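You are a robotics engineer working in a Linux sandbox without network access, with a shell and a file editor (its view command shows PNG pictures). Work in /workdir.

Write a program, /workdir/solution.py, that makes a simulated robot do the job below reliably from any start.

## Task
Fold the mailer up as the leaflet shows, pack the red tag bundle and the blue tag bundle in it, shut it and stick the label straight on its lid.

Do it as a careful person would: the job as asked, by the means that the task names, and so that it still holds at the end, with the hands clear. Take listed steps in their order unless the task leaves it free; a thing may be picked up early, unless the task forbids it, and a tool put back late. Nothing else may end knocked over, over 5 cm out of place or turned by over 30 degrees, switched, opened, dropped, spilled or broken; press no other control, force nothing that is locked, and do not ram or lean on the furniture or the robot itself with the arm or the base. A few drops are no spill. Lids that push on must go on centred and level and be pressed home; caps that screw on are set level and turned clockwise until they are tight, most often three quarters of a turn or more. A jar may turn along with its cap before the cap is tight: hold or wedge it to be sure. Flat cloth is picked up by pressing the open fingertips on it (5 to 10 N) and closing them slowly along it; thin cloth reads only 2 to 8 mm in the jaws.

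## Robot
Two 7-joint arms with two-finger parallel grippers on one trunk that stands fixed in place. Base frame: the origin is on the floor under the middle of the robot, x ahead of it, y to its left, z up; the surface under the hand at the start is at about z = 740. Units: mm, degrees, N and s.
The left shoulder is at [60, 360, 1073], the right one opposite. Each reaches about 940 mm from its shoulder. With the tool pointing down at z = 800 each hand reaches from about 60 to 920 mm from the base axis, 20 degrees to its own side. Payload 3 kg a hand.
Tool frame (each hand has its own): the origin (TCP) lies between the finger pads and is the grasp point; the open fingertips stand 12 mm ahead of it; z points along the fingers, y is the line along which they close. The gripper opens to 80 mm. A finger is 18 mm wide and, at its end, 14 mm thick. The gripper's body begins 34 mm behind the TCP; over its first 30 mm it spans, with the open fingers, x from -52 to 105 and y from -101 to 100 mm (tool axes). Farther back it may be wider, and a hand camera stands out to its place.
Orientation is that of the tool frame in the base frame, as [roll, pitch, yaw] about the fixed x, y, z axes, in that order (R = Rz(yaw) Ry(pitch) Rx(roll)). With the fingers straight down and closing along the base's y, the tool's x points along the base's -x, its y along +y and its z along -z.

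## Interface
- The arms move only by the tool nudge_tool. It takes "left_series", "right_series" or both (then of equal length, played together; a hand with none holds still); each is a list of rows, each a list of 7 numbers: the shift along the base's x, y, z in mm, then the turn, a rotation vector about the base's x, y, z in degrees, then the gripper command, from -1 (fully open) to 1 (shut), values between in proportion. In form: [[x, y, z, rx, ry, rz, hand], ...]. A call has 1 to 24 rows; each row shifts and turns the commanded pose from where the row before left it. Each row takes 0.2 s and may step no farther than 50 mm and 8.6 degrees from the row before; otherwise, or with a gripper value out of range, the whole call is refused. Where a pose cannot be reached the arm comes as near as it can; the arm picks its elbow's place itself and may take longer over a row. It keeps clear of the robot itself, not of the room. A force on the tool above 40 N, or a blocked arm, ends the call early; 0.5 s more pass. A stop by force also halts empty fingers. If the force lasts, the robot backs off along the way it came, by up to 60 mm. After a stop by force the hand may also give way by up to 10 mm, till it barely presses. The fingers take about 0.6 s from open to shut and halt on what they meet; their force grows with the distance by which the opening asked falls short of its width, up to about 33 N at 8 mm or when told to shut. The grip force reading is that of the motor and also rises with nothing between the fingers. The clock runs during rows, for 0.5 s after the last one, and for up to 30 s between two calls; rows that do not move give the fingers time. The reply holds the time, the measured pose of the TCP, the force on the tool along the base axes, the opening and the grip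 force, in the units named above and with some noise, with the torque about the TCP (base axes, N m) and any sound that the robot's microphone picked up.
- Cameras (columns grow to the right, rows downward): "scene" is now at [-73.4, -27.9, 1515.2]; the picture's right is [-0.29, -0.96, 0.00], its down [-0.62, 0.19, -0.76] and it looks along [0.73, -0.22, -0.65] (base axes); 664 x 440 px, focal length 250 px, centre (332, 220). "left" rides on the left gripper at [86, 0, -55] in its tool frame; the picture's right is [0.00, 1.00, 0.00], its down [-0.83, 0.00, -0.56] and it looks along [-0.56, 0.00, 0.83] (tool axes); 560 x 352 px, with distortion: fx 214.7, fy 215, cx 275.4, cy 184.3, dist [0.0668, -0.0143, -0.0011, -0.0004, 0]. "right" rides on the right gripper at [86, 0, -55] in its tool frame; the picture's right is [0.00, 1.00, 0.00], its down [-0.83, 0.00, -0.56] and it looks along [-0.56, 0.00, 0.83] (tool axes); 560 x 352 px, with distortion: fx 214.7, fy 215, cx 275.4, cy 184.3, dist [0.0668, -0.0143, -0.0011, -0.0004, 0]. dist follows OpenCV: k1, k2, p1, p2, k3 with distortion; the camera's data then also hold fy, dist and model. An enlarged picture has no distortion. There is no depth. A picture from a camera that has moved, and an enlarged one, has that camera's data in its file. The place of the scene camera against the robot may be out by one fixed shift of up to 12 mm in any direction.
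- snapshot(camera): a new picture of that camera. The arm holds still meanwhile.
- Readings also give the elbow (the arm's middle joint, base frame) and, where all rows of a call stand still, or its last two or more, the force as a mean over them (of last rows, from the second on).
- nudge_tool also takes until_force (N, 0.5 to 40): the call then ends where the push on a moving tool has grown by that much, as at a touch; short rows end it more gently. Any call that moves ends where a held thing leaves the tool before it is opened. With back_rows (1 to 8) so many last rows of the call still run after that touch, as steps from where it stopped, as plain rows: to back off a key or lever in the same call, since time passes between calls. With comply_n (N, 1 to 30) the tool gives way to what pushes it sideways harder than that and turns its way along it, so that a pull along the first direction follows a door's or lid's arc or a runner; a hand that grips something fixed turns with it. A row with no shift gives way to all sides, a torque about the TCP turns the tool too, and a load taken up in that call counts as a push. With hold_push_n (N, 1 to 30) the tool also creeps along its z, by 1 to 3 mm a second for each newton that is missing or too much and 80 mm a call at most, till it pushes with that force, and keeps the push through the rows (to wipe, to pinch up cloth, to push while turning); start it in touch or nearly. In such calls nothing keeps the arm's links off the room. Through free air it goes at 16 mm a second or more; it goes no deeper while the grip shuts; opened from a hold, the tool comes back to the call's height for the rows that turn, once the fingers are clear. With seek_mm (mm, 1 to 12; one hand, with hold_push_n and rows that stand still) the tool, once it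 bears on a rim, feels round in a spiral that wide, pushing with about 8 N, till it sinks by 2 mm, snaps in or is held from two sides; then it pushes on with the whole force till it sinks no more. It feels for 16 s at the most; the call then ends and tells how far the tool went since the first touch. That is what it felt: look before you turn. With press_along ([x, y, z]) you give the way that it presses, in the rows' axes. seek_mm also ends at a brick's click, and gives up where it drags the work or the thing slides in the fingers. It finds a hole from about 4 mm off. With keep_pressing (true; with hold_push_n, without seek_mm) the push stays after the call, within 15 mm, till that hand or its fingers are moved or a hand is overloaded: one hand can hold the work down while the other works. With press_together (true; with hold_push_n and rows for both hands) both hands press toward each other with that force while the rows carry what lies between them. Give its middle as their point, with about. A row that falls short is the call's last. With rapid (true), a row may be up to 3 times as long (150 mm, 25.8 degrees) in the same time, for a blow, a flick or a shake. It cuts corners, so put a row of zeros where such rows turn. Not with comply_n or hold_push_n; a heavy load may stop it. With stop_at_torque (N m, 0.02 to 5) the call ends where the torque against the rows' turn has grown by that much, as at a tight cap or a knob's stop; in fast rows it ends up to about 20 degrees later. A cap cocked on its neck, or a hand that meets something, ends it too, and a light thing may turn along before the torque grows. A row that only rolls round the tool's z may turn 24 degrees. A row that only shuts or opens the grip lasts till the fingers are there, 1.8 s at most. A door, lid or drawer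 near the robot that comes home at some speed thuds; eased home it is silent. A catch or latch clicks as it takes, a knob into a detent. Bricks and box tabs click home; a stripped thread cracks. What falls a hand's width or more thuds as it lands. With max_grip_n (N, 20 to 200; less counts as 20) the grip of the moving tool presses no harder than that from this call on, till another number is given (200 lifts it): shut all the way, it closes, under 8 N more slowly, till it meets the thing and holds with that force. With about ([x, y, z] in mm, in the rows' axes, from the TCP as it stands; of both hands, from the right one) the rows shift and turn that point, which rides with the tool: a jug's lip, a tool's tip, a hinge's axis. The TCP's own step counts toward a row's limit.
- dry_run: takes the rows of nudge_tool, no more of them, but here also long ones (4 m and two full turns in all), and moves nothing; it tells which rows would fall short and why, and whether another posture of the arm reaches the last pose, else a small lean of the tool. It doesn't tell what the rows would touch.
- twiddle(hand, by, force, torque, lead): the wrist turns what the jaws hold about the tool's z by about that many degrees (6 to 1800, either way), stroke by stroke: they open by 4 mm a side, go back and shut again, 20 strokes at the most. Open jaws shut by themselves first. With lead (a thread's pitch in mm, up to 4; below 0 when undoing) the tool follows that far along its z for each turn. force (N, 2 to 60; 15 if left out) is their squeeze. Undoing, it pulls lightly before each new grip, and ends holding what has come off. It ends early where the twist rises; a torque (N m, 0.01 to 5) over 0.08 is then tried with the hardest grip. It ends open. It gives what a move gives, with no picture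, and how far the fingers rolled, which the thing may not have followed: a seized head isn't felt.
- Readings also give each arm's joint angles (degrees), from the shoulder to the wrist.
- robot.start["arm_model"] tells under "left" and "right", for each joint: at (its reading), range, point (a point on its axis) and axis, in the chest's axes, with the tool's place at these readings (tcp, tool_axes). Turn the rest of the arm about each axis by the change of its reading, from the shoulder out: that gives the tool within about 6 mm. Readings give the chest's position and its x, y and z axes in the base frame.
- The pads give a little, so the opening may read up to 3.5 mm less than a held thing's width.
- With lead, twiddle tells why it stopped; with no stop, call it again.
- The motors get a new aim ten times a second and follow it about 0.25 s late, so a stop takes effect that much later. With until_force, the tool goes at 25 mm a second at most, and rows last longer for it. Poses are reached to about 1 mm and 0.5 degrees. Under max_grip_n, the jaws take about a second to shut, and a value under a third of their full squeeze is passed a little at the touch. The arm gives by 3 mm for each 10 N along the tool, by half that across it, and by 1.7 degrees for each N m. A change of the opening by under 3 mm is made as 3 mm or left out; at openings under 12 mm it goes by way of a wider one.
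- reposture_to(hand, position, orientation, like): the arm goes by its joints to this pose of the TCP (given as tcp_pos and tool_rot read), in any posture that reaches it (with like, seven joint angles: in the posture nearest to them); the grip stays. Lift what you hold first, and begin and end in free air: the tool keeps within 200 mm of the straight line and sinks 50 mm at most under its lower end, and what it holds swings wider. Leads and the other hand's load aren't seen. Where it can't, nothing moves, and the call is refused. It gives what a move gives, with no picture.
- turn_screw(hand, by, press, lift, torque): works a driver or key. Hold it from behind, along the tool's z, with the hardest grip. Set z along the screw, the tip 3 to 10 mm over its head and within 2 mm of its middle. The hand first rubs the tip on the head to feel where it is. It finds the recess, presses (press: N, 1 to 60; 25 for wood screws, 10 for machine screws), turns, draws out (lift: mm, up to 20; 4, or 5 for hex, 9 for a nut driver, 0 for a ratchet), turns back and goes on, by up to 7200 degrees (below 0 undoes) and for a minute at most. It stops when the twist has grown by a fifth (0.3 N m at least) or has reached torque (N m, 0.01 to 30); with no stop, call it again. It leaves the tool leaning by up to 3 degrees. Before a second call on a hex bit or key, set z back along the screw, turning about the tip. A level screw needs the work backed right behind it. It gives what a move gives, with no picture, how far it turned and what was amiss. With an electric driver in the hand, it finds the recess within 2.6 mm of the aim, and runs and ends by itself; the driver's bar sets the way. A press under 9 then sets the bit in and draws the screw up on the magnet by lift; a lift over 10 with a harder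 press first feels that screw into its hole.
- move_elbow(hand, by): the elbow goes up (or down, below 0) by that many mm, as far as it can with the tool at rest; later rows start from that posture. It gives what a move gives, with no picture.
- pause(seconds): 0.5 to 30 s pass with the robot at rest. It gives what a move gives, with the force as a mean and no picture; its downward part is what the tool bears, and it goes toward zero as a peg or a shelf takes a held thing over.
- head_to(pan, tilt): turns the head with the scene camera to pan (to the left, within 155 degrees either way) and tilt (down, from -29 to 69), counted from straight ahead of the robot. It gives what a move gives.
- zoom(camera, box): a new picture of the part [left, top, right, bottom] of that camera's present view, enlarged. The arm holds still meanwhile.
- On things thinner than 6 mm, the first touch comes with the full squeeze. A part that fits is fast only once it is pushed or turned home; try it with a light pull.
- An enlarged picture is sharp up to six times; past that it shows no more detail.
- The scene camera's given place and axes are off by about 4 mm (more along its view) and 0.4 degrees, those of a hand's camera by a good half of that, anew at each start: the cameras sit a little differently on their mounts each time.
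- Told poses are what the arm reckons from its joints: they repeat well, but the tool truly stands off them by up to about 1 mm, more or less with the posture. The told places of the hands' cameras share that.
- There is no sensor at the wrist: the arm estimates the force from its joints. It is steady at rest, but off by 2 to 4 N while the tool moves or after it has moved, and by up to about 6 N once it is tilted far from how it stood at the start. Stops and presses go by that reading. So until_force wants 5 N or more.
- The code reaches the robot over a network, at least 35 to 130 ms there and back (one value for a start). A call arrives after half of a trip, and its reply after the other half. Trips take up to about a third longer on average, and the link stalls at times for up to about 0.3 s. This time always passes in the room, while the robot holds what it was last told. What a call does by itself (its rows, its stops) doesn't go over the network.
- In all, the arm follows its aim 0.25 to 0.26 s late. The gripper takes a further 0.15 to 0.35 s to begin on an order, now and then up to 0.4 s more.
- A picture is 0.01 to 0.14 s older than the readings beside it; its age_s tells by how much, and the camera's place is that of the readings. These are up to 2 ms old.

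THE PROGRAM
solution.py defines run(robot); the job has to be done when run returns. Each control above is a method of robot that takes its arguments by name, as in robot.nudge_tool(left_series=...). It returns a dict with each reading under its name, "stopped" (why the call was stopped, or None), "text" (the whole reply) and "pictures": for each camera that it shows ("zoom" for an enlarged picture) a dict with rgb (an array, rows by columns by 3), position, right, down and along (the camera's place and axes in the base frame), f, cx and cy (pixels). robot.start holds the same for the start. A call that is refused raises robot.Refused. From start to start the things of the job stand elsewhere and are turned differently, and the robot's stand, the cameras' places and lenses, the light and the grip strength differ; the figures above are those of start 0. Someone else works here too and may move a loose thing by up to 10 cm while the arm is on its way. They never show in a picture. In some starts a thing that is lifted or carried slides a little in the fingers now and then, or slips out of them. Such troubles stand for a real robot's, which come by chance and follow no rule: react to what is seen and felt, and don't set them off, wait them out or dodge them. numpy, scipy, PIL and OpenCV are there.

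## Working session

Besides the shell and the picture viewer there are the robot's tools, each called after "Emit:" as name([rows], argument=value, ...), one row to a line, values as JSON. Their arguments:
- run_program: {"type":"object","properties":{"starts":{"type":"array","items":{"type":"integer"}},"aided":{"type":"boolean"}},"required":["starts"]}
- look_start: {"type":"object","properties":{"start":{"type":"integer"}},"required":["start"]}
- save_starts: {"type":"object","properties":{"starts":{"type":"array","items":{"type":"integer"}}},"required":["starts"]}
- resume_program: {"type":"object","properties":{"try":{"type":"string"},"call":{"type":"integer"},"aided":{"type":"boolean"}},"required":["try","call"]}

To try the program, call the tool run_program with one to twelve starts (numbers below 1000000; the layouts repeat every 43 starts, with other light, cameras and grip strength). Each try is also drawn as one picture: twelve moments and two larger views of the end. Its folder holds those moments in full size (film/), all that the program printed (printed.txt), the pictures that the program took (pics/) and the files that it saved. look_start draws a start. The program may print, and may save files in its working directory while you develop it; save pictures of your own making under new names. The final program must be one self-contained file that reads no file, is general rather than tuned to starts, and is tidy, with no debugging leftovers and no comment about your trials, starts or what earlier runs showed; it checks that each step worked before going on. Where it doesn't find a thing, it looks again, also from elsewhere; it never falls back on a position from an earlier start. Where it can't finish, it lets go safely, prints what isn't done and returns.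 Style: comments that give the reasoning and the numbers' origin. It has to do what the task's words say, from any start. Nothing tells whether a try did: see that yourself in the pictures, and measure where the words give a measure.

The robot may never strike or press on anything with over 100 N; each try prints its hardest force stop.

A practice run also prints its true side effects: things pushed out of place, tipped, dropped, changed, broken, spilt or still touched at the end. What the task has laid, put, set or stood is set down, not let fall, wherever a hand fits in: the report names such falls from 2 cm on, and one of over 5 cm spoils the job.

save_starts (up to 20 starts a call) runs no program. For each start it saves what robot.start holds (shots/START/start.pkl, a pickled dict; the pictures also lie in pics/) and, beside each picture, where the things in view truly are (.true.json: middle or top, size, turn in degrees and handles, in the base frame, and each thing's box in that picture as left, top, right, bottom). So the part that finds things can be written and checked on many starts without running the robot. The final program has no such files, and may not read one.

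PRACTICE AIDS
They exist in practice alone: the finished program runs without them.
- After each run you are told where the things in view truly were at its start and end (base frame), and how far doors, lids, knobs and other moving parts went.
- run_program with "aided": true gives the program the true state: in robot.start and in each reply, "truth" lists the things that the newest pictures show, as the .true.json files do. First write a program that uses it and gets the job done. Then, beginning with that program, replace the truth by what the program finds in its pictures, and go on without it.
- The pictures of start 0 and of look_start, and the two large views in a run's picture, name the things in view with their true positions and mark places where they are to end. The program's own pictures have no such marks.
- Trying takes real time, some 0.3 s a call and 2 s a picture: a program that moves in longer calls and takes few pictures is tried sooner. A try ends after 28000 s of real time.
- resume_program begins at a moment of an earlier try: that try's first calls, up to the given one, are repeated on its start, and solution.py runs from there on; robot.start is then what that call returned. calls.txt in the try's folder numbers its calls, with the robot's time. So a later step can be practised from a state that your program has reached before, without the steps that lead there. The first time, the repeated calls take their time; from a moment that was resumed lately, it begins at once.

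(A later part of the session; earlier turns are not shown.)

```bash
cd /workdir; cat src/e_job.py
```

```text
# ------------------------------------------------------------------ the job

REST = {'left': (470, 470), 'right': (470, -370)}
# Joint angles that lead reposture_to into the wanted posture. The arms are mirror images, so one
# set serves both. They come from the arm model, chosen to keep the joints off their limits.
AT_REST = (-12, -10, 0, 140, 0, 50, -12)
AT_TUCK = (21, 15, 2, 124, 38, 26, -82)
AT_ANCHOR = (-5, 46, 29, 105, 35, 40, -119)
SIDE = {'right': 1, 'left': -1}
OTHER = {'right': 'left', 'left': 'right'}
GRIP_X = 50.0       # the front wall and the tuck flap are pinched this far from the middle
BUNDLE_GRIP = 20    # N; the lightest grip that the robot offers


class Bench:
    """What is known about the table, and the ways to find out."""

    def __init__(self, robot):
        self.arms = Arms(robot)
        self.box, self.folds, self.bundles = None, {}, {}
        self.edge = self.leaflet = self.label = self.whole_view = None

    def rest(self, hand, height=290):
        self.arms.swing_to(hand, Pose((*REST[hand], TABLE + height), downward(-X), 80), AT_REST)

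    def overview(self):
        """The work area from the head; hands that are 460 mm up hide none of it."""
        for hand in HANDS:
            self.rest(hand, 460)
        if self.whole_view is None:
            self.arms.call('head_to', pan=0, tilt=48)
            self.whole_view = self.arms.look('scene')
        return self.arms.zoom(self.whole_view, np.array([580, -40, TABLE]), 680)

    def hand_views(self):
        """Pictures from both hands that cover the work area between them."""
        for hand, y, camera in (('left', 330, Y), ('right', -330, -Y), ('left', 330, -X), ('right', -330, -X)):
            self.rest(hand)
            self.arms.go(hand, Pose((500, y, TABLE + 290), downward(camera), 80))
            view = self.arms.look(hand)
            self.rest(hand)
            yield view

    def seek(self, what, see, view=None):
        """The first thing that `see` finds, from the head or else from the hands."""
        found = see(view or self.overview())
        views = self.hand_views()
        while not found:
            view = next(views, None)
            if view is None:
                raise Trouble(f'the {what} is nowhere to be seen')
            found = see(view)
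        return found

    def seek_blank(self, view=None):
        self.box = self.seek('flat mailer', lambda v: see_blank(v, self.edge), view).frame

    def seek_bundle(self, colour, view=None):
        # Farther left than the left hand's resting place stand other red and blue things.
        self.bundles[colour] = self.seek(colour + ' bundle', lambda v: next(
            (frame for frame in see_bundles(v, colour, self.edge) if frame.y < 560), None), view)

    def survey(self):
        view = self.overview()
        self.edge = self.seek("table's edge", see_edge, view)
        self.leaflet = see_leaflet(view, self.edge)
        self.seek_blank(view)
        self.label = self.seek('label', see_label, view)
        for colour in ('red', 'blue'):
            self.seek_bundle(colour, view)
        # The head's camera may be out by 20 mm, a hand's by a quarter of that.
        self.edge = see_edge(next(self.hand_views())) or self.edge

    def calibrate(self):
        """Find how each hand's camera sits, from the flat blank seen with the hand turned two ways."""
        views = []
        self.rest('right')
        for hand in HANDS:
            for camera in (-SIDE[hand] * Y, -X):
                self.arms.go(hand, [Pose(self.box(0, 40, 170) + 30 * camera, downward(camera), 80)] * 2)
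                views.append(self.arms.look(hand))
            self.rest(hand)
        fit = Fit(views, MAILER, self.box, mounts=('left', 'left', 'right', 'right'))
        if fit.support < 600 or fit.bare > .02:
            raise Trouble('the blank did not lie still for the cameras')
        self.box = fit.frame
        self.arms.mounts.update(fit.mounts)

    def measure(self, hand, **loose):
        """Bring the mailer's place and the named folds up to date from where that hand is."""
        loose = {name.replace('_', ' '): spread for name, spread in loose.items()}
        # A fold that has been worked is known to a few degrees; an untouched one is flat.
        loose = {**{name: 3 for name in self.folds}, **loose}
        folds = {name: self.folds.get(name, 0) for name in loose}
        fit = Fit([self.arms.look(hand)], MAILER, self.box, folds, loose, reaches=(24, 12, 6, 3, 2))
        if fit.support < 40 or fit.bare > .1:
            raise Trouble('the mailer is not as it should be by now')
        self.box, self.folds = fit.frame, fit.folds
        return fit


class Bundles(Bench):
    """Moving the tag bundles."""

    def bundle_grip(self, bundle, offset):
        """The left hand's grip across a bundle, `offset` from its middle toward the camera's end."""
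        bearing = np.degrees(np.arctan2(*(bundle.origin - SHOULDER['left'])[1::-1]))
        # The last joint is in the middle of its range with the camera 140 degrees round from the arm.
        camera = heading(bearing + 140 + wrap(bundle.yaw - bearing - 140, 180))
        for lean in (0, 8, 15, 22):     # a far bundle is reached with the wrist leaning back
            axes = downward(camera, camera * np.sign(camera @ -heading(bearing)), lean)
            pose = Pose(bundle(0, 0, 5 + TIP * cos(lean) + 9 * sin(lean)) + camera * offset, axes, 70)
            if max(stretch('left', pose), stretch('left', pose.raised(120))) < 700:
                break
        return pose

    def holds_bundle(self):
        return 32 < self.arms.opening('left') < 46

    def take_bundle(self, colour, offset):
        """Pick it up; gives the grip as it would be with the bundle lying at the base's origin."""
        arms = self.arms
        for _ in range(5):
            arms.settle('left', self.bundle_grip(self.bundles[colour], offset).raised(120))
            near = [frame for frame in see_bundles(arms.look('left'), colour, self.edge)
                    if frame.gap(self.bundles[colour], 0) < 150]
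            if not near:
                self.seek_bundle(colour)
                continue
            moved, self.bundles[colour] = near[0].gap(self.bundles[colour], 0), near[0]
            if moved > 25:      # look once more from right above it
                continue
            grip = self.bundle_grip(near[0], offset)
            arms.go('left', [grip.raised(70), grip.raised(30)])
            arms.go('left', [grip] * 2, step=10)
            arms.grip('left', 0, 5, max_grip_n=BUNDLE_GRIP)
            if self.holds_bundle():
                yaw = near[0].yaw + 180 * (grip.axes[:, 0] @ near[0].way(1, 0) < 0)
                own = Frame(near[0].x, near[0].y, yaw)
                return Pose(own.to_own(grip.place), own.axes.T @ grip.axes, 0)
            self.drop_grip(70)
        raise Trouble(f'the {colour} bundle could not be gripped')

    @staticmethod
    def carrying(grip, frame, height):
        """The hand's pose that has the bundle at that frame, with its underside so high."""
        return Pose(frame.to_base(grip.place) + Z * height, frame.axes @ grip.axes, 0)

    def drop_grip(self, opening):
        self.arms.grip('left', opening)
        self.arms.go('left', self.arms.aim['left'].raised(120), max_grip_n=200)

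    def park_bundles(self):
        """Set both bundles down along the table's edge, to the left of where the mailer is folded."""
        slots = [Frame(self.edge + 52, y, 90) for y in (490, 380)]
        for colour, slot in zip(sorted(self.bundles, key=lambda c: self.bundles[c].gap(slots[1], 0)), slots):
            for _ in range(4):
                grip = self.take_bundle(colour, 0)
                # Low, so that a slip is harmless, but over the other bundle; first to the edge, then along it.
                way = [self.arms.aim['left'].raised(26),
                       self.carrying(grip, Frame(slot.x, min(self.bundles[colour].y, slot.y), 90), 26),
                       self.carrying(grip, slot, 26)]
                self.arms.go('left', way, step=30)
                if self.holds_bundle():
                    self.arms.go('left', [self.carrying(grip, slot, .5)] * 2, step=6)
                    self.drop_grip(60)
                    self.bundles[colour] = slot
                    break
                self.drop_grip(60)
                self.seek_bundle(colour)
            else:
                raise Trouble(f'the {colour} bundle keeps slipping out')

    def pack(self, colour, x):
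        """Lay a bundle on the mailer's floor, lengthwise from front to back, at that x."""
        arms, box = self.arms, self.box
        # Gripped near its front end, the hand stays clear of the lid.
        grip = self.take_bundle(colour, 30)
        at = lambda x, y, z: self.carrying(grip, Frame(*box(x, y)[:2], box.yaw - 90), z)
        arms.go('left', [arms.aim['left'].raised(26), at(-190, -30, 26), at(-150, -70, 80), at(x, -57, 80)], step=30)
        arms.go('left', [at(x, -37, 65), at(x, 3, 65), at(x, 3, 22)], step=20)
        arms.go('left', [at(x, 3, 8.5)] * 2, step=5)
        arms.grip('left', 45)
        arms.go('left', [at(x, 3, 62).opened(45), at(x, -57, 82).opened(45), at(-150, -77, 110).opened(45)], max_grip_n=200)


def front_pinch(box, fold, opening=0, height=0, tip=0):
    """The right hand's pinch on the front wall; `tip` raises the floor about the back crease."""
    crease = box(GRIP_X, DEPTH - 2 * DEPTH * cos(tip), height + 2 * DEPTH * sin(tip))
    return Section(crease, box.way(0, 1), box.way(1, 0)).arc(47, fold, fold - 90, opening)


def tuck_pinch(box, hand, fold, opening=0, height=0, back=0, lag=0, pitch=14, x=GRIP_X):
    """A pinch 40 mm up the tuck flap, with the back wall and the lid in one plane at `fold`.

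    The flap trails that plane by `lag` degrees; `back` withdraws the hand along the flap.
    """
    s = SIDE[hand]
    section = Section(box(s * x, DEPTH, height), box.way(0, -1), box.way(s, 0))
    u = -(WALL + LID) * cos(fold) - (40 + back) * cos(fold - lag)
    h = (WALL + LID) * sin(fold) + (40 + back) * sin(fold - lag)
    return section.pose(u, h + HALF_CARD, fold - lag - 90, opening, pitch=pitch)


def holder(box, hand, opening=0, height=0):
    """The pinch that holds the lid upright, with the wrist leaning away from the other hand.

    The lid's crease gives by 4 degrees, so the back wall then leans out by 2 or 3: the side walls'
    tops only fit between front and back wall while these do not lean in.
    """
    return tuck_pinch(box, hand, 90.3, opening, height, lag=-1.2, pitch=25)


def ear_pose(box, hand, end, wall, fold, radius, height, opening, across=0, ahead=0, yaw=None, pitch=0):
    """A tool point (see Section.pose) on an ear, `radius` from its crease and `height` up the wall.

    `end` is 1 for the back wall and -1 for the front one, which stands at `wall` degrees.
    """
    s, yaw = SIDE[hand], fold if yaw is None else yaw
    up = box.way(0, end * cos(wall), sin(wall))
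    along = lambda a: box.way(s * cos(a), -end * sin(wall) * sin(a), cos(wall) * sin(a))
    axes = tool_axes(-up * cos(pitch) - along(yaw) * sin(pitch), end * along(yaw))
    point = box(85 * s, DEPTH * end, HALF_CARD) + up * height + along(fold) * radius
    return Pose(point - along(yaw - 90) * across - axes[:, 2] * ahead, axes, opening)


def wall_grip(box, hand, opening=0, height=44):
    return Pose(box(85 * SIDE[hand], -8, height), downward(box.way(0, -1)), opening)


class Folding(Bundles):
    """Folding the blank into an open box.

    A crease keeps about two thirds of what it is bent beyond 14 degrees, so whatever has to
    stand by itself is bent well past its place and then let back.
    """

    def pinches(self, hand, what):
        if not 1.5 < self.arms.opening(hand) < 6:       # the card reads 2.8 mm, empty jaws 0
            raise Trouble(f'the {hand} hand has not got the {what}')

    def stations(self):
        """Where the mailer lies for the first folds, for its right side and for its left side."""
        # 590 mm out, both arms work round it with room to spare; the lid leans back by up to 150 mm.
        x = min(590, self.leaflet - 150)
        # The right hand reaches 335 mm to the right of the mailer, the feeder 75 mm left of the label.
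        y = max(0, self.label.y + 370)
        return Frame(490 + (self.edge - 285) * .35, y, -22), Frame(x, y + 50, -72), Frame(x, y - 50, -108)

    def slide_blank(self, goal, near, straight):
        """Drag the blank with one fingertip pair of each hand until it is that near to the goal."""
        arms = self.arms
        for _ in range(12):
            middle, target = self.box(0, 40), goal(0, 40)     # 105 mm round this point there is card all over
            way, twist = target - middle, wrap(goal.yaw - self.box.yaw)
            if abs(way[0]) < near and abs(way[1]) < 2 * near and abs(twist) < straight:
                return
            # The card lags the fingers by a tenth of the way and a quarter of the turn.
            length = np.linalg.norm(way)
            way *= 1 + min(.1 * length + 4, 12) / max(length, 4)
            twist = np.clip(1.25 * twist + 8 * np.sign(twist) * (abs(twist) > 4), -70, 70) * (abs(twist) > straight / 2)

            def hands(shares, z):
                return {hand: [Pose(middle + way * t - SIDE[hand] * 105 * heading(90 + twist * (t - .5)) + Z * z,
                                    downward(-SIDE[hand] * Y, -SIDE[hand] * Y, 15), 0) for t in shares] for hand in HANDS}

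            arms.move(**hands([0, 0], 150))
            if self.follow_blank() > 15:        # it has been moved meanwhile
                continue
            arms.move(**hands([0, 0], 23))
            arms.sync(*HANDS)
            arms.move(**hands([0, 0], 14.3), step=3)      # 2.5 mm into the card presses with about 8 N
            with contextlib.suppress(Trouble):      # a stroke that is cut short only leaves more for the next
                arms.move(**hands(steps(0, 1, 8 / (length + 105 * abs(np.radians(twist)) + 1)), 14.3))
            arms.move(**{hand: arms.aim[hand].raised(10) for hand in HANDS}, step=4)
            arms.move(**{hand: [arms.aim[hand].raised(125)] * 2 for hand in HANDS})
            turned = Frame(0, 0, self.box.yaw + .75 * twist)
            middle = (arms.aim['left'].place + arms.aim['right'].place) / 2
            self.box = Frame(*(middle - .07 * way - turned.way(0, 40))[:2], turned.yaw)
            self.follow_blank()
        raise Trouble('the blank does not slide into place')

    def follow_blank(self):
        """Find the blank under the raised hands; gives how far it lay from where it was thought to."""
        views, guess = [self.arms.look(hand) for hand in HANDS], self.box
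        start, _ = search(views[0], views[0].card - views[0].table.astype(float), MAILER, {}, guess, 120, 40)
        fit = Fit(views, MAILER, start)
        if fit.support > 200 and fit.bare < .04:
            self.box = fit.frame
< truncated lines 290-301 >
...    # 35 mm of overhang suits the finger; a front edge farther out than 380 mm leaves the wrist no room.
        self.slide_blank(Frame(min(self.edge - 35, 380) + 111, 94, -90), 7, 7)

    def front_wall(self):
        """Hook the front wall up from below, pinch it, crease it, and take the blank to the first station."""
        arms, box = self.arms, self.box
        section = Section(box(GRIP_X, DEPTH), box.way(0, 1), box.way(1, 0))
        hook = lambda fold, out=0: section.arc(165 + out, fold, -27, 46, -23, TIP - 15)
        hold = lambda z, y=88: Pose(box(-48, y, z), downward(box.way(0, -1), box.way(0, 1), 35), 80)
        arms.swing_to('left', hold(200, 140), (-22, 56, 50, 105, -25, 72, 30))
        arms.swing_to('right', hook(-1, 25).raised(170), (15, 40, 40, 133, -105, 40, 52))
        arms.move(left=[hold(26)] * 2, right=[hook(-1, 25)] * 2)
        arms.sync(*HANDS)
        arms.move(left=[hold(13)] * 2, right=[hook(-1)] * 2, step=6)
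        # With the back wall held down, floor and front wall rise as one, till the jaws can close on them.
        arms.go('right', [hook(fold) for fold in steps(-1, 58, 3)])
        arms.go('right', [front_pinch(box, 63, 20, tip=56)] + [front_pinch(box, 63, tip=56)] * 4)
        self.pinches('right', 'front wall')
        arms.wait(3)
        arms.go('right', [front_pinch(box, 63, tip=tip) for tip in steps(56, 30, 5)])
        arms.go('left', [hold(40, 98), hold(200, 140)])
        self.rest('left')
        # Set the floor down on the table; the last 3 degrees slowly, as a pinched crease is stiff.
        box = Frame(max(box.x, self.edge + 110), box.y, box.yaw)
        arms.go('right', [front_pinch(box, 70, tip=tip) for tip in (30, *steps(30, 3, 5), *steps(3, 0, .75))], step=15)
        arms.go('right', [front_pinch(box, fold) for fold in (*steps(70, 126, 5), *steps(126, 80, 6))])
        self.box, self.folds = self.stations()[0], {'front': 80, 'back': 25, 'lid': 0, 'tuck': 0}
        arms.go('right', [front_pinch(box.toward(self.box, t), 80, height=1) for t in steps(0, 1, .08)], step=20)
        self.pinches('right', 'front wall')

    def take_lid(self):
        """The first fold has left the back wall and the lid some 25 degrees up: pinch the tuck flap there."""
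        arms = self.arms
        arms.swing_to('left', tuck_pinch(self.box, 'left', 24, back=60, lag=-15).raised(120), (10, 40, 0, 110, 60, 90, -60))
        arms.grip('left', 80)
        self.measure('left', back=8)
        at = lambda *rest, **options: tuck_pinch(self.box, 'left', 24, *rest, lag=-10, **options)
        arms.go('left', [at(80, back=60), at(80)])
        arms.grip('left', 0)
        self.pinches('left', 'tuck flap')

    def crease_front(self):
        """The hand cannot roll far enough with the wall pinched, so one fingertip lays it nearly flat."""
        arms, box = self.arms, self.box

        def push(fold, x=-20):
            u, h = -42 * cos(fold) - HALF_CARD * sin(fold), 42 * sin(fold) + HALF_CARD * (1 - cos(fold))
            return Section(box(x, -DEPTH), box.way(0, 1), box.way(1, 0)).pose(u, h, 0, 30, -15, TIP)

        arms.go('right', [front_pinch(box, 75)] + [front_pinch(box, 75, 30)] * 3 + [push(62, GRIP_X), push(62)])
        arms.go('right', [push(fold) for fold in (*steps(62, 125, 6), *steps(125, 152, 3))])
        for fold in (158, 164, 170):    # from 140 degrees on the ears bear on the side flaps and give slowly
            arms.go('right', [push(fold - 3), push(fold)])
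            arms.wait(2)
        arms.go('right', [push(fold) for fold in steps(170, 72, 7)] + [front_pinch(box, 86, 30)])
        arms.grip('right', 0)
        self.pinches('right', 'front wall')
        self.folds.update({'front': 87, 'right front ear': -30, 'left front ear': -30})

    def back_wall(self):
        """Raise the back wall by the tuck flap, on the way to the second station, and crease it there."""
        arms, start, goal = self.arms, self.box, self.stations()[1]
        arms.go('left', [tuck_pinch(start, 'left', fold, height=-1, lag=np.interp(fold, (24, 36), (-10, 0)))
                         for fold in steps(24, 55, 4)])
        way = [(Frame(*start.toward(goal, t * t).origin[:2], start.toward(goal, t).yaw), 55 + 35 * t)
               for t in steps(0, 1, .07)]
        arms.move(left=[tuck_pinch(box, 'left', fold) for box, fold in way],
                  right=[front_pinch(box, 86, height=1) for box, _ in way], step=20)
        self.pinches('left', 'tuck flap')
        arms.wait(2)
        # Ease the crease's spring off, or it would tip the box backward once the front is free.
        arms.go('left', [tuck_pinch(goal, 'left', 83, height=-1), tuck_pinch(goal, 'left', 76, height=-2, lag=-7)])
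        self.box, self.folds['back'] = goal, 76
        arms.go('right', [front_pinch(goal, 86)] + [front_pinch(goal, 86, 40)] * 3 + [front_pinch(goal, 86, 40).backed(45)])
        arms.go('right', [self.over_flap('right', 150)] * 2)
        self.measure('right', right_front_ear=20, left_front_ear=20)
        arms.settle('right', self.over_flap('right', 24))
        arms.go('right', [self.over_flap('right', 12)] * 2, step=4)
        x = -self.box.to_own(arms.pose('left').place)[0]
        at = lambda fold, opening=0: tuck_pinch(self.box, 'left', fold, opening, x=x,
                                                lag=np.interp(fold, (76, 90, 100, 149), (-7, 0, 0, 14)))
        arms.go('left', [at(fold) for fold in steps(76, 149, 5)])
        arms.wait(4)
        arms.go('left', [at(fold) for fold in steps(149, 90, 5)] + [at(90, 30)] * 3 + [holder(self.box, 'left', 30)])
        arms.go('left', [holder(self.box, 'left')] * 4 + [holder(self.box, 'left', height=-1)])
        self.pinches('left', 'tuck flap')
        self.folds['back'] = 90
        arms.go('right', self.over_flap('right', 30))

    def over_flap(self, hand, height):
        """Over the end of that side's flat flap, looking at the box; at 12 mm the fingertips hold it down."""
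        s = SIDE[hand]
        return Pose(self.box(180 * s, 0, height), downward(self.box.way(s, 0)), 56)

    def inspect_side(self, hand, **loose):
        self.arms.go(hand, [self.over_flap(hand, 150)] * 2)
        return self.measure(hand, **loose)

    def ears(self, hand):
        """Turn that side's two ears in; the other hand holds the lid."""
        arms, s = self.arms, SIDE[hand]
        self.inspect_side(hand)
        box = self.box

        def push(fold):
            # The outer finger pushes the back ear. The pitch keeps the hand off the lid and its wing.
            by = lambda folds, values: np.interp(fold, folds, values)
            opening = by((0, 20, 60, 90, 130), (80, 62, 72, 72, 28))
            return ear_pose(box, hand, 1, 88, fold, by((0, 90, 130), (42, 43, 42)), by((0, 20, 45), (24, 32, 36)), opening,
                            opening / 2 - by((90, 130), (HALF_CARD, 7)), 8, np.clip(fold, 0, 90),
                            by((0, 20, 45, 60, 90, 130), (34, 37, 27, 20, 19, 22)))

        outside = push(-18).shifted(box.way(60 * s, 0, 45))
        arms.swing_to(hand, outside.raised(120), (10, 45, 20, 110, -30, 70, -40))
        arms.go(hand, outside)
        arms.settle(hand, push(-18))
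        arms.go(hand, [push(fold) for fold in steps(-18, 128, 6)])
        arms.wait(4)
        arms.go(hand, [push(fold) for fold in steps(128, 70, 10)] + [push(70).shifted(box.way(10 * s, -30, 90))])
        pinch = lambda fold, opening=0, height=38: ear_pose(box, hand, -1, 90, fold, 35, height, opening)
        arms.go(hand, [pinch(0, 76, 120), pinch(0, 76)])
        arms.grip(hand, 0)
        self.pinches(hand, 'front ear')

        def sweep(fold, height=38):
            # Beyond square, the outer finger's front corner pushes on alone. An ear that stuck out over
            # the side flap would be lifted by it, and would tip the front wall outward.
            corner = ear_pose(box, hand, -1, 90, fold, np.interp(fold, (90, 120), (26, 38)), height, 24, 12 - HALF_CARD, yaw=90)
            return corner.shifted(box.way(0, 9 - HALF_CARD * cos(fold)))

        arms.go(hand, [pinch(fold) for fold in steps(0, 90, 7)] + [pinch(90, 8), sweep(90), sweep(90)])
        arms.go(hand, [sweep(fold) for fold in steps(90, 152, 6)])
        arms.wait(3)
        arms.go(hand, [sweep(fold) for fold in steps(152, 78, 8)] + [sweep(78, 110)])
        self.folds.update({hand + ' back ear': 75, hand + ' front ear': 88})
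        self.inspect_side(hand, **{hand + ' back ear': 15, hand + ' front ear': 15})

    def raise_side(self, hand):
        """Get a finger under that side's flap, while the other hand tips the box, and crease it upward."""
        arms, box, s, other = self.arms, self.box, SIDE[hand], OTHER[hand]
        section = Section(box(WIDTH * s, 0), box.way(-s, 0), box.way(0, -1))
        # Rolled by 35 degrees, the lower finger reaches 24 mm in under an edge that is 30 mm up.
        hook = lambda x: section.pose(WIDTH - x, 30, -35, 76, -38, TIP - 24)
        held = arms.aim[other]
        tipped = lambda deg: held.raised(.5).turned(box(-211 * s, 0), box.way(0, -s), deg)

        def lift(fold):
            opening = np.interp(fold, (25, 50), (76, 24))
            return section.arc(120, fold, -35, opening, -opening / 2, TIP - 24, pitch=np.interp(fold, (30, 70), (0, 10)))

        arms.swing_to(hand, hook(234).raised(170), (5, 40, 10, 110, -10, 50, -10))
        arms.move(**{hand: hook(234), other: tipped(6.5)})
        arms.go(hand, [hook(205)] * 2, step=8)
        arms.move(**{hand: [lift(fold) for fold in np.linspace(16, 24, 6)],
                     other: [tipped(deg) for deg in steps(6.5, 0, 1.5)] + [held]})
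        arms.go(hand, [lift(fold) for fold in steps(24, 82, 4)])
        arms.wait(3)
        arms.go(hand, [lift(fold) for fold in steps(82, 42, 8)] + [lift(38).opened(50), lift(38).opened(50).backed(40)])
        self.folds[hand + ' outer'] = 42
        arms.go(hand, [self.over_flap(hand, 170).shifted(box.way(30 * s, 0))] * 2)
        self.measure(hand, **{hand + ' outer': 15})
        self.pinches(other, 'tuck flap')

    def roll_side(self, hand):
        """Stand the flap up, roll its inner wall over the ears and press its tabs into the floor."""
        arms, box, s = self.arms, self.box, SIDE[hand]
        section = Section(box(WIDTH * s, -8), box.way(-s, 0), box.way(0, -1))
        back = 25 + FINGER      # the inner finger's back does the pushing

        def push(fold, out=0):
            u = -104 * cos(fold) - HALF_CARD * sin(fold) - np.interp(fold, (35, 75), (14, 0)) - out
            return section.pose(u, HALF_CARD + 104 * sin(fold), -30, 50, back, TIP, pitch=8)

        def over(fold):
            radius = np.interp(fold, (0, 90), (47, 58))
            return section.pose(radius * sin(fold) - HALF_CARD * cos(fold), RIM + radius * cos(fold) + HALF_CARD * sin(fold),
                                np.interp(fold, (0, 80), (-30, 0)), 50, back, TIP, pitch=np.interp(fold, (40, 90), (8, 4)))

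        # The outer finger's face stands at u while the inner one sweeps the inner wall down.
        astride = lambda u, z, opening: section.pose(u, z, 0, opening, -opening / 2, TIP, pitch=4)
        # Here z is the height of the wall's top, on which the palm presses.
        home = lambda z, roll, opening: section.pose(-HALF_CARD, z, roll, opening, -4.75, TIP - 41)
        arms.go(hand, push(38, 35).raised(70))
        arms.settle(hand, push(38, 35))
        arms.go(hand, [push(fold) for fold in steps(34, 90, 5)] + [over(fold) for fold in steps(0, 90, 7)])
        arms.go(hand, [astride(-5, 42, 50), astride(-3, 42, 50), astride(-3, 24, 50)], step=4)
        arms.go(hand, [astride(-2, 20, 38)] * 2 + [astride(-2, 18, 26)] * 3)
        if arms.opening(hand) > 30:
            raise Trouble(f'the {hand} inner wall does not go down')
        arms.heard = ''
        for roll in (1, 3, 5):
            arms.go(hand, [home(60, 0, 0)] * 4)
            arms.go(hand, [home(z, roll, 0) for z in (57, 54, 51, 49, 49)])
            arms.go(hand, [home(49, roll, 13)] * 4)
            arms.go(hand, [home(z, 2, 13) for z in (47, 45, 45, 45)])
            arms.go(hand, [home(58, 0, 13)] * 2)
            if arms.heard.count('click') >= 2:
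                break
        arms.go(hand, [home(61, 0, 24)] * 3 + [wall_grip(box, hand, 24)])
        self.folds.update({f'{hand} {name}': 90 for name in ('outer', 'top', 'inner', 'front ear', 'back ear')})

    def leave_tuck(self, hand):
        held = self.arms.aim[hand].opened(40)
        self.arms.go(hand, [held] * 3 + [held.backed(50), held.backed(50).shifted(self.box.way(150 * SIDE[hand], 0, 20))])

    def take_tuck(self, hand):
        arms, at = self.arms, holder(self.box, hand, 60, 1)
        arms.swing_to(hand, at.backed(50).shifted(self.box.way(60 * SIDE[hand], 0, 10)), AT_TUCK)
        arms.go(hand, [at.backed(50), at] + [at.opened(0)] * 4 + [holder(self.box, hand, height=-1)])
        self.pinches(hand, 'tuck flap')

    def change_sides(self):
        """Take the box by its finished wall to the third station, where the hands swap their roles."""
        arms, start = self.arms, self.box
        arms.go('right', [wall_grip(start, 'right')] * 4)
        self.leave_tuck('left')
        self.box = self.stations()[2]
        arms.go('right', [wall_grip(start.toward(self.box, t), 'right') for t in steps(0, 1, .1)])
        arms.go('right', [wall_grip(self.box, 'right', 30)] * 3 + [wall_grip(self.box, 'right', 30, 90)])
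        self.inspect_side('right')
        self.take_tuck('right')

    def wing(self, hand):
        """Turn that side's wing in, with the hand pointing at it from the side; the other hand holds the lid."""
        arms, box, s = self.arms, self.box, SIDE[hand]

        def push(fold, opening, radius=47):
            # The front finger's tip rolls on the wing's outer face: with its back up to 90 degrees, then its pad.
            across, radius = (opening / 2 + FINGER, radius) if fold <= 90 else (opening / 2, radius - FINGER)
            x = 77 + radius * cos(fold) + HALF_CARD * sin(fold) + 9 * sin(25)
            y = 52.5 - radius * sin(fold) + HALF_CARD * cos(fold)
            return Pose(box(s * x, y + across, 120), tool_axes(box.way(-s * cos(25), 0, -sin(25)), Z), opening).backed(TIP)

        beyond = lambda fold: push(fold, np.interp(fold, (90, 125, 156), (48, 34, 16)))
        outside = push(-15, 20, 45).shifted(box.way(45 * s, 0))
        arms.swing_to(hand, outside.raised(30), (5, 45, -10, 100, 80, 70, -20))
        arms.go(hand, outside)
        arms.settle(hand, push(-15, 20, 45))
        arms.go(hand, [push(fold, np.interp(fold, (0, 70), (20, 48)), np.interp(fold, (0, 90), (43, 47)))
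                       for fold in steps(-15, 90, 8)] + [beyond(fold) for fold in steps(90, 156, 8)])
        arms.wait(2)
        arms.go(hand, [beyond(fold) for fold in steps(156, 91, 10)]
                + [beyond(91).shifted(box.way(x * s, 0, z)) for x, z in ((60, 0), (90, 190))])
        self.folds[hand + ' wing'] = 90
```

```bash
cd /workdir; cat src/f_finish.py; cat dev/hook.py dev/b.sh
```

```text
def lid_lines(lid, tuck):
    """(y, z) of the tuck flap's crease and the directions of lid and flap, with the lid `lid` degrees open."""
    along_lid, along_flap = np.array([-cos(lid), sin(lid)]), np.array([-cos(lid - tuck), sin(lid - tuck)])
    return np.array([DEPTH, RIM]) + LID * along_lid, along_lid, along_flap


def flap_pinch(box, lid, tuck, opening=0, distance=40):
    crease, _, along_flap = lid_lines(lid, tuck)
    y, z = crease + distance * along_flap
    return Section(box(20, 0), box.way(0, -1), box.way(1, 0)).pose(-y, z, 90 - lid + tuck, opening, pitch=10)


def span(box, lid, tuck, on_lid=40, opening=None, roll=None):
    """The rear fingertip on the lid, `on_lid` from the flap's crease, and the front one 25 mm down the flap."""
    crease, along_lid, along_flap = lid_lines(lid, tuck)
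    rear = crease - on_lid * along_lid + HALF_CARD * along_lid[::-1] * (1, -1)
    gap = rear - (crease + 25 * along_flap + HALF_CARD * along_flap[::-1] * (1, -1))
    opening = np.hypot(*gap) if opening is None else opening
    roll = np.degrees(np.arctan2(gap[1], gap[0])) if roll is None else roll
    return Section(box(0, 0), box.way(0, -1), box.way(1, 0)).pose(
        -rear[0], rear[1], roll, opening, -opening / 2, TIP + 9 * sin(12), pitch=12)


def label_pinch(frame, y, z, roll, opening=0, x=0):
    """The fingertips at (y, z) of that frame, pointing down and toward +y."""
    return Section(frame(x, 0), frame.way(0, -1), frame.way(1, 0)).pose(-y, z, roll, opening, 0, TIP)


class Job(Folding):
    """Shutting and labelling, and the order of it all."""

    def anchor(self):
        """Hold the box down with the left fingertips on the outer edge of its left wall, clear of the lid."""
        # With less lean the two wrists meet; with more, the box creeps out from under the fingertips.
        axes = downward(self.box.way(-1, 0), self.box.way(-1, 0), 38)
        at = lambda z: Pose(self.box(-WIDTH, 0, z), axes, 76).backed(TIP)
        self.arms.swing_to('left', at(130).shifted(self.box.way(-40, 0)), AT_ANCHOR)
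        self.arms.settle('left', at(68))
        self.arms.go('left', [at(52)] * 2, step=3)      # presses with about 15 N

    def weigh_anchor(self):
        self.arms.go('left', [self.arms.aim['left'].raised(z) for z in (22, 112)])

    def crease_tuck(self):
        """Fold the tuck flap forward. The lid leans back meanwhile, which spares the wrist that much roll."""
        arms = self.arms
        self.anchor()
        box = self.box
        arms.swing_to('right', flap_pinch(box, 90, 0, distance=110), AT_TUCK)
        arms.go('right', [flap_pinch(box, 90, 0, 60, 90), flap_pinch(box, 90, 0, 60)])
        arms.grip('right', 0)
        self.pinches('right', 'tuck flap')
        arms.go('right', [flap_pinch(box, 90 + 50 * fold / 107, fold) for fold in steps(0, 107, 7)])
        arms.wait(2)
        arms.go('right', [flap_pinch(box, np.interp(fold, (62, 107), (90, 140)), fold) for fold in steps(107, 62, 7)]
                + [flap_pinch(box, 90, 62, 30)] * 3 + [flap_pinch(box, 96, 62, 50, 85)])
        self.folds.update(lid=-12, tuck=59)
        self.weigh_anchor()
        self.rest('right')
        self.rest('left')

    def shut(self):
        """Draw the lid forward, bend the tuck flap in between two fingertips, feed it behind the front wall."""
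        arms = self.arms
        self.inspect_side('right', lid=10, tuck=10)
        box, bent = self.box, 120
        pull = lambda lid: span(box, lid, 60, 9, 80, -15)
        arms.go('right', self.over_flap('right', 290))
        self.anchor()
        arms.swing_to('right', pull(114).raised(70), (18, 32, 0, 92, 16, 60, -65))
        arms.go('right', [pull(lid) for lid in (114, *steps(114, 43, 5))])
        arms.go('right', [span(box, 42, 45, opening=80), span(box, 42, 45)])
        arms.go('right', [span(box, np.interp(tuck, (45, bent), (42, 35)), tuck) for tuck in steps(45, bent, 6)])
        arms.go('right', [span(box, lid, bent) for lid in steps(35, 21, 2)])
        # The flap's tip is 13 mm in. The front finger swings off it while the rear one takes the lid on down.
        press = lambda lid: span(box, lid, bent, opening=np.interp(lid, (4, 12), (20, 54)),
                                 roll=np.interp(lid, (2, 15, 21), (0, -18, 12)))
        arms.go('right', [press(21)] * 2 + [press(lid) for lid in (*steps(21, 15, 1.5), *steps(15, -4, 2))])
        arms.go('right', [press(0).raised(15), press(0).raised(100)])
        self.folds.update(lid=90, tuck=90)
        self.weigh_anchor()

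    def take_label(self):
        """Lift the label's free end on the lower pad till it lies flat there, pinch it and peel the label off."""
        arms = self.arms
        self.rest('right')
        arms.go('right', [Pose(self.label(0, -20, 200), downward(-Y), 80)] * 2)
        self.label = see_label(arms.look('right'))
        roll = 58
        # The label bends 28 mm from its free end; that end rests 11 mm up the pad.
        section = Section(self.label(0, -14.2, FEEDER_HEIGHT - HALF_CARD), self.label.way(0, 1), self.label.way(1, 0))
        lift = lambda fold, opening: section.arc(28.3, fold, -roll, opening, -opening / 2, TIP - 11)
        outside = lift(-15, 44).shifted(self.label.way(0, -25))
        self.rest('right')
        arms.swing_to('right', outside.raised(70), (73, 65, -66, 119, 162, 6, -179))
        arms.settle('right', outside)
        arms.go('right', [lift(fold, 44) for fold in (-15, *steps(-15, 90 - roll, 8))], step=8)
        arms.go('right', [lift(90 - roll, opening) for opening in (36, 28, 20, 12, 4, 0, 0, 0, 0)])
        peel = lambda a: label_pinch(self.label, 42.5 - 73 * cos(a), 83.5 + 73 * sin(a), roll)
        arms.go('right', [peel(a) for a in (15, 30, 45)], step=5)
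        arms.go('right', label_pinch(self.label, -20, 190, roll), step=10)

    def stick_label(self):
        arms, box = self.arms, self.box

        def press(x, z, opening=46, lean=35):
            axes = downward(box.way(-1, 0), box.way(-1, 0), lean)
            return Pose(box(x, 0, z) - axes[:, 0] * 9 * (lean > 0), axes, opening).backed(TIP)

        lay = lambda a, up=0: label_pinch(box, 42.5 - 73 * cos(a), 59.5 + 73 * sin(a) + up, 58, 0, 20.5)
        arms.go('right', [lay(37, 70), lay(37, 15)])
        arms.swing_to('left', press(-70, 130), AT_ANCHOR)
        arms.settle('left', press(-70, 68))
        arms.go('left', [press(-70, 54)] * 2, step=3)
        arms.go('right', [lay(a) for a in steps(40, 11, 3)])
        last = lay(11)
        upper = last.axes[:, 1] * np.sign(last.axes[2, 1])
        arms.go('right', [last.shifted(upper * w / 2).opened(w) for w in (0, 4, 8, 12, 16, 16, 16)])
        arms.go('right', arms.aim['right'].shifted(box.way(0, -30)), step=2)
        arms.go('right', [arms.aim['right'].shifted(box.way(x, -10, z)) for x, z in ((0, 55), (150, 95))])
        arms.go('left', press(-70, 72))
        for x, opening in ((5, 46), (35, 46), (35, 0), (5, 0)):
            arms.go('left', press(x, 70, opening, 0))
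            arms.settle('left', press(x, 70, opening, 0))
            arms.go('left', [press(x, 56, opening, 0)] * 3 + [press(x, 70, opening, 0)], step=3)
        arms.go('left', [press(-60, 180, 80, 0)] * 2)

    def wings(self):
        self.arms.go('left', wall_grip(self.box, 'left', 24, 90))
        self.inspect_side('left')
        self.wing('left')
        self.leave_tuck('right')
        self.take_tuck('left')
        self.inspect_side('right')
        self.wing('right')
        self.leave_tuck('left')

    def plan(self):
        side = lambda hand: [(f'the {hand} ears', self.ears, hand), (f'the {hand} wall', self.raise_side, hand),
                             (f'the {hand} wall', self.roll_side, hand)]
        return [('finding the things', self.survey), ('making room', self.park_bundles),
                ('making room', self.bring_to_edge), ('the front wall', self.calibrate),
                ('the front wall', self.front_wall), ('the front wall', self.take_lid),
                ('the front wall', self.crease_front), ('the back wall', self.back_wall),
                *side('right'), ('the left ears', self.change_sides), *side('left'),
                ("the lid's wings", self.wings), ('the tuck flap', self.crease_tuck),
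                ('packing the blue bundle', self.pack, 'blue', 30), ('packing the red bundle', self.pack, 'red', -30),
                ('shutting the lid', self.shut), ('the label', self.take_label), ('the label', self.stick_label)]

    def run(self):
        for _, step, *arguments in self.plan():
            step(*arguments)


def run(robot):
    Job(robot).run()


# ---- development hook
from PIL import Image
import pickle, sys
np.set_printoptions(precision=1, suppress=True, linewidth=160)
VERBOSE = 1
def _short(n): return ''.join(w[0] for w in n.split()[1:]).upper()
def _abbr(n): return ''.join(w[0] for w in n.split()).upper()
class Spy:
    def __init__(s, r): s.r = r; s.T = {}; s.fresh = {}; s.start = r.start; s.Refused = r.Refused; s.n = 0; s.pic = None; s.npic = 0
    def __getattr__(s, name):
        def f(**k):
            r = getattr(s.r, name)(**k); s.n += 1
            if name in ('snapshot', 'zoom'):
                s.fresh = {x['name']: x for x in r.get('truth', [])}; s.T.update(s.fresh); s.npic += 1
            odd = [l[:120] for l in r['text'].split('\n') if any(w in l for w in ('stopped in', 'heard', 'out of reach', 'short'))]
            if odd and VERBOSE: print('   !%d' % s.n, odd)
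            return r
        return f
def _err(f, t): return '%.1f,%.1f,%.1f' % (*(f.axes.T @ (np.array([*t['centre'][:2], TABLE]) - f.origin))[:2], wrap(t['yaw'] - f.yaw, 180))
def _folds(spy): return ' '.join('%s=%.0f' % (_short(n), x['now']) for n, x in sorted(spy.fresh.items()) if abs(x.get('now', 0)) > 2.5 and n.startswith('mailer'))
def instrument(job, spy):
    def wrapm(n):
        f = getattr(job, n)
        def w(*a, **k):
            r = f(*a, **k); t = spy.T.get('mailer'); tag = '%d %s%s' % (spy.n, n, ' ' + a[0][0] if a and isinstance(a[0], str) else '')
            if n == 'survey':
                print(tag, 'edge %.0f leaf %.0f' % (job.edge, job.leaflet), *[k[0] + ':' + _err(fr, spy.T[k]) for k, fr in (('mailer', job.box), ('label', job.label), ('red tag bundle', job.bundles['red']), ('blue tag bundle', job.bundles['blue'])) if k in spy.T])
            elif n == 'measure':
                print(' ', tag, 'err', t and _err(job.box, t), 'n%d b%.2f' % (r.support, r.bare), ' '.join('%s~%.0f' % (_abbr(k), job.folds[k.replace('_', ' ')]) for k in [x.replace('_', ' ') for x in k]), '|', _folds(spy))
            elif n == 'follow_blank': print(' ', tag, job.box, 'd%.0f' % r, t and _err(job.box, t))
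            elif n == 'calibrate': print(tag, t and _err(job.box, t), *job.arms.mounts.values())
            elif n == 'take_bundle': t = spy.T.get(a[0] + ' tag bundle'); print(' ', tag, t and _err(job.bundles[a[0]], t), 'w%.1f' % job.arms.opening('left'))
            else: print(tag, *(['q', np.round(job.arms.reply['right_joint angles'])] if n in ('crease_tuck', 'take_label', 'shut') else []))
            pickle.dump({k: v for k, v in job.__dict__.items() if k in ('edge', 'leaflet', 'folds')} | dict(box=(job.box.x, job.box.y, job.box.yaw), label=(job.label.x, job.label.y, job.label.yaw), bundles={c: (b.x, b.y, b.yaw) for c, b in job.bundles.items()}, mounts={k: v.tolist() for k, v in job.arms.mounts.items()}, aim={h: (p.place.tolist(), p.axes.tolist(), p.opening) for h, p in job.arms.aim.items()}), open('state_%03d_%s.pkl' % (spy.n, n), 'wb'))
            return r
        w.step = n; setattr(job, n, w)
    for n in 'survey take_bundle park_bundles follow_blank calibrate measure front_wall take_lid crease_front back_wall ears raise_side roll_side change_sides wing wings bring_to_edge crease_tuck pack shut take_label stick_label'.split(): wrapm(n)
def restore(job, st):
    job.edge, job.leaflet, job.folds = st['edge'], st['leaflet'], st['folds']
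    job.box, job.label = Frame(*st['box']), Frame(*st['label']); job.bundles = {c: Frame(*b) for c, b in st['bundles'].items()}
    job.arms.mounts = {k: np.array(v) for k, v in st['mounts'].items()}
    job.arms.aim = {h: Pose(p, np.array(a), o) for h, (p, a, o) in st['aim'].items()}
def run(robot):
    spy = Spy(robot); job = Job(spy); instrument(job, spy)
    try: MAIN(job)
    except Trouble as e:
        import traceback
        print('TROUBLE', spy.n, e, [(f.name, f.lineno) for f in traceback.extract_tb(e.__traceback__) if f.name not in ('w', 'run', 'MAIN', 'go', 'move')])
        for h in HANDS: print(h, job.box and job.box.to_own(job.arms.pose(h).place), job.arms.force(h), job.arms.opening(h), np.round(job.arms.reply[h + '_joint angles']))
        for c in ('scene', 'left', 'right'): Image.fromarray(spy.snapshot(camera=c)['pictures'][c]['rgb']).save('p_end_%s.png' % c); print(_folds(spy))
def MAIN(job): job.run()
def peek(job, name=None, cams=('right',), r=200, hs='lr'):
    a = job.arms; spy = a.robot; o = []
    for h in HANDS:
        if h[0] in hs: o.append('%s %s e%s F%s w%.1f' % (h[0], job.box.to_own(a.pose(h).place), (a.pose(h).place - a.aim[h].place) @ job.box.axes, a.force(h) @ job.box.axes, a.opening(h)))
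    F = {}
    for c in cams:
        if c == 'scene':
            if job.whole_view is None: job.whole_view = a.look('scene')
            v = a.zoom(job.whole_view, job.box(0, 0, 60), r)
        else: v = a.look(c)
        F.update(spy.fresh)
        if name: Image.fromarray(v.data['rgb']).save('p_%s_%s.png' % (name, c[0]))
    spy.fresh = F; t = F.get('mailer')
    print('  >', name, *o, '\n      ', _folds(spy), t and '@%s t%.0f' % (_err(job.box, t), t['tilt']))
def trace(job, cams=('right',), hs='r', only=None):
    f = job.arms.move; n = [0]
    def w(*a, **k):
        try: f(*a, **k)
        finally:
            n[0] += 1
            if only is None or n[0] in only: peek(job, 't%02d' % n[0], cams, hs=hs)
    job.arms.move = w
def go_on(job, first, last=None):
    plan = job.plan(); names = [(' '.join([getattr(f, 'step', f.__name__), *[x for x in a if isinstance(x, str)]])) for _, f, *a in plan]
    for _, f, *a in plan[names.index(first):last and names.index(last) + 1]: f(*a)
def trace_all(job, cams=('left', 'right'), hs='lr'):
    n = [0]
    for name in ('move', 'swing_to'):
        def w(*a, f=getattr(job.arms, name), name=name, **k):
            try: f(*a, **k)
            finally:
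                n[0] += 1; peek(job, 't%02d%s' % (n[0], name[0]), cams, hs=hs)
        setattr(job.arms, name, w)
#!/bin/bash
# b.sh                      : src + hook
# b.sh RUN CALL "code"      : resume with the state saved at that call
cd /workdir; cat src/[a-y]_*.py dev/hook.py > solution.py
if [ -n "$1" ]; then python3 - "$@" <<'P'
import sys,glob,pickle
f=sorted(glob.glob(f'/workdir/runs/{sys.argv[1]}_*/state_{int(sys.argv[2]):03d}_*.pkl'))[-1]; st=pickle.load(open(f,'rb'))
import numpy as np
def plain(x):
    if isinstance(x,dict): return {k:plain(v) for k,v in x.items()}
    if isinstance(x,(list,tuple)): return [plain(v) for v in x]
    return 1e9 if x==np.inf else float(x)
open('/workdir/solution.py','a').write('def MAIN(job):\n    restore(job,%r)\n    job.arms.robot.n=%s\n'%(plain(st),sys.argv[2])+''.join('    '+l+'\n' for l in sys.argv[3].split('\n')))
P
fi
python3 -m py_compile solution.py
```

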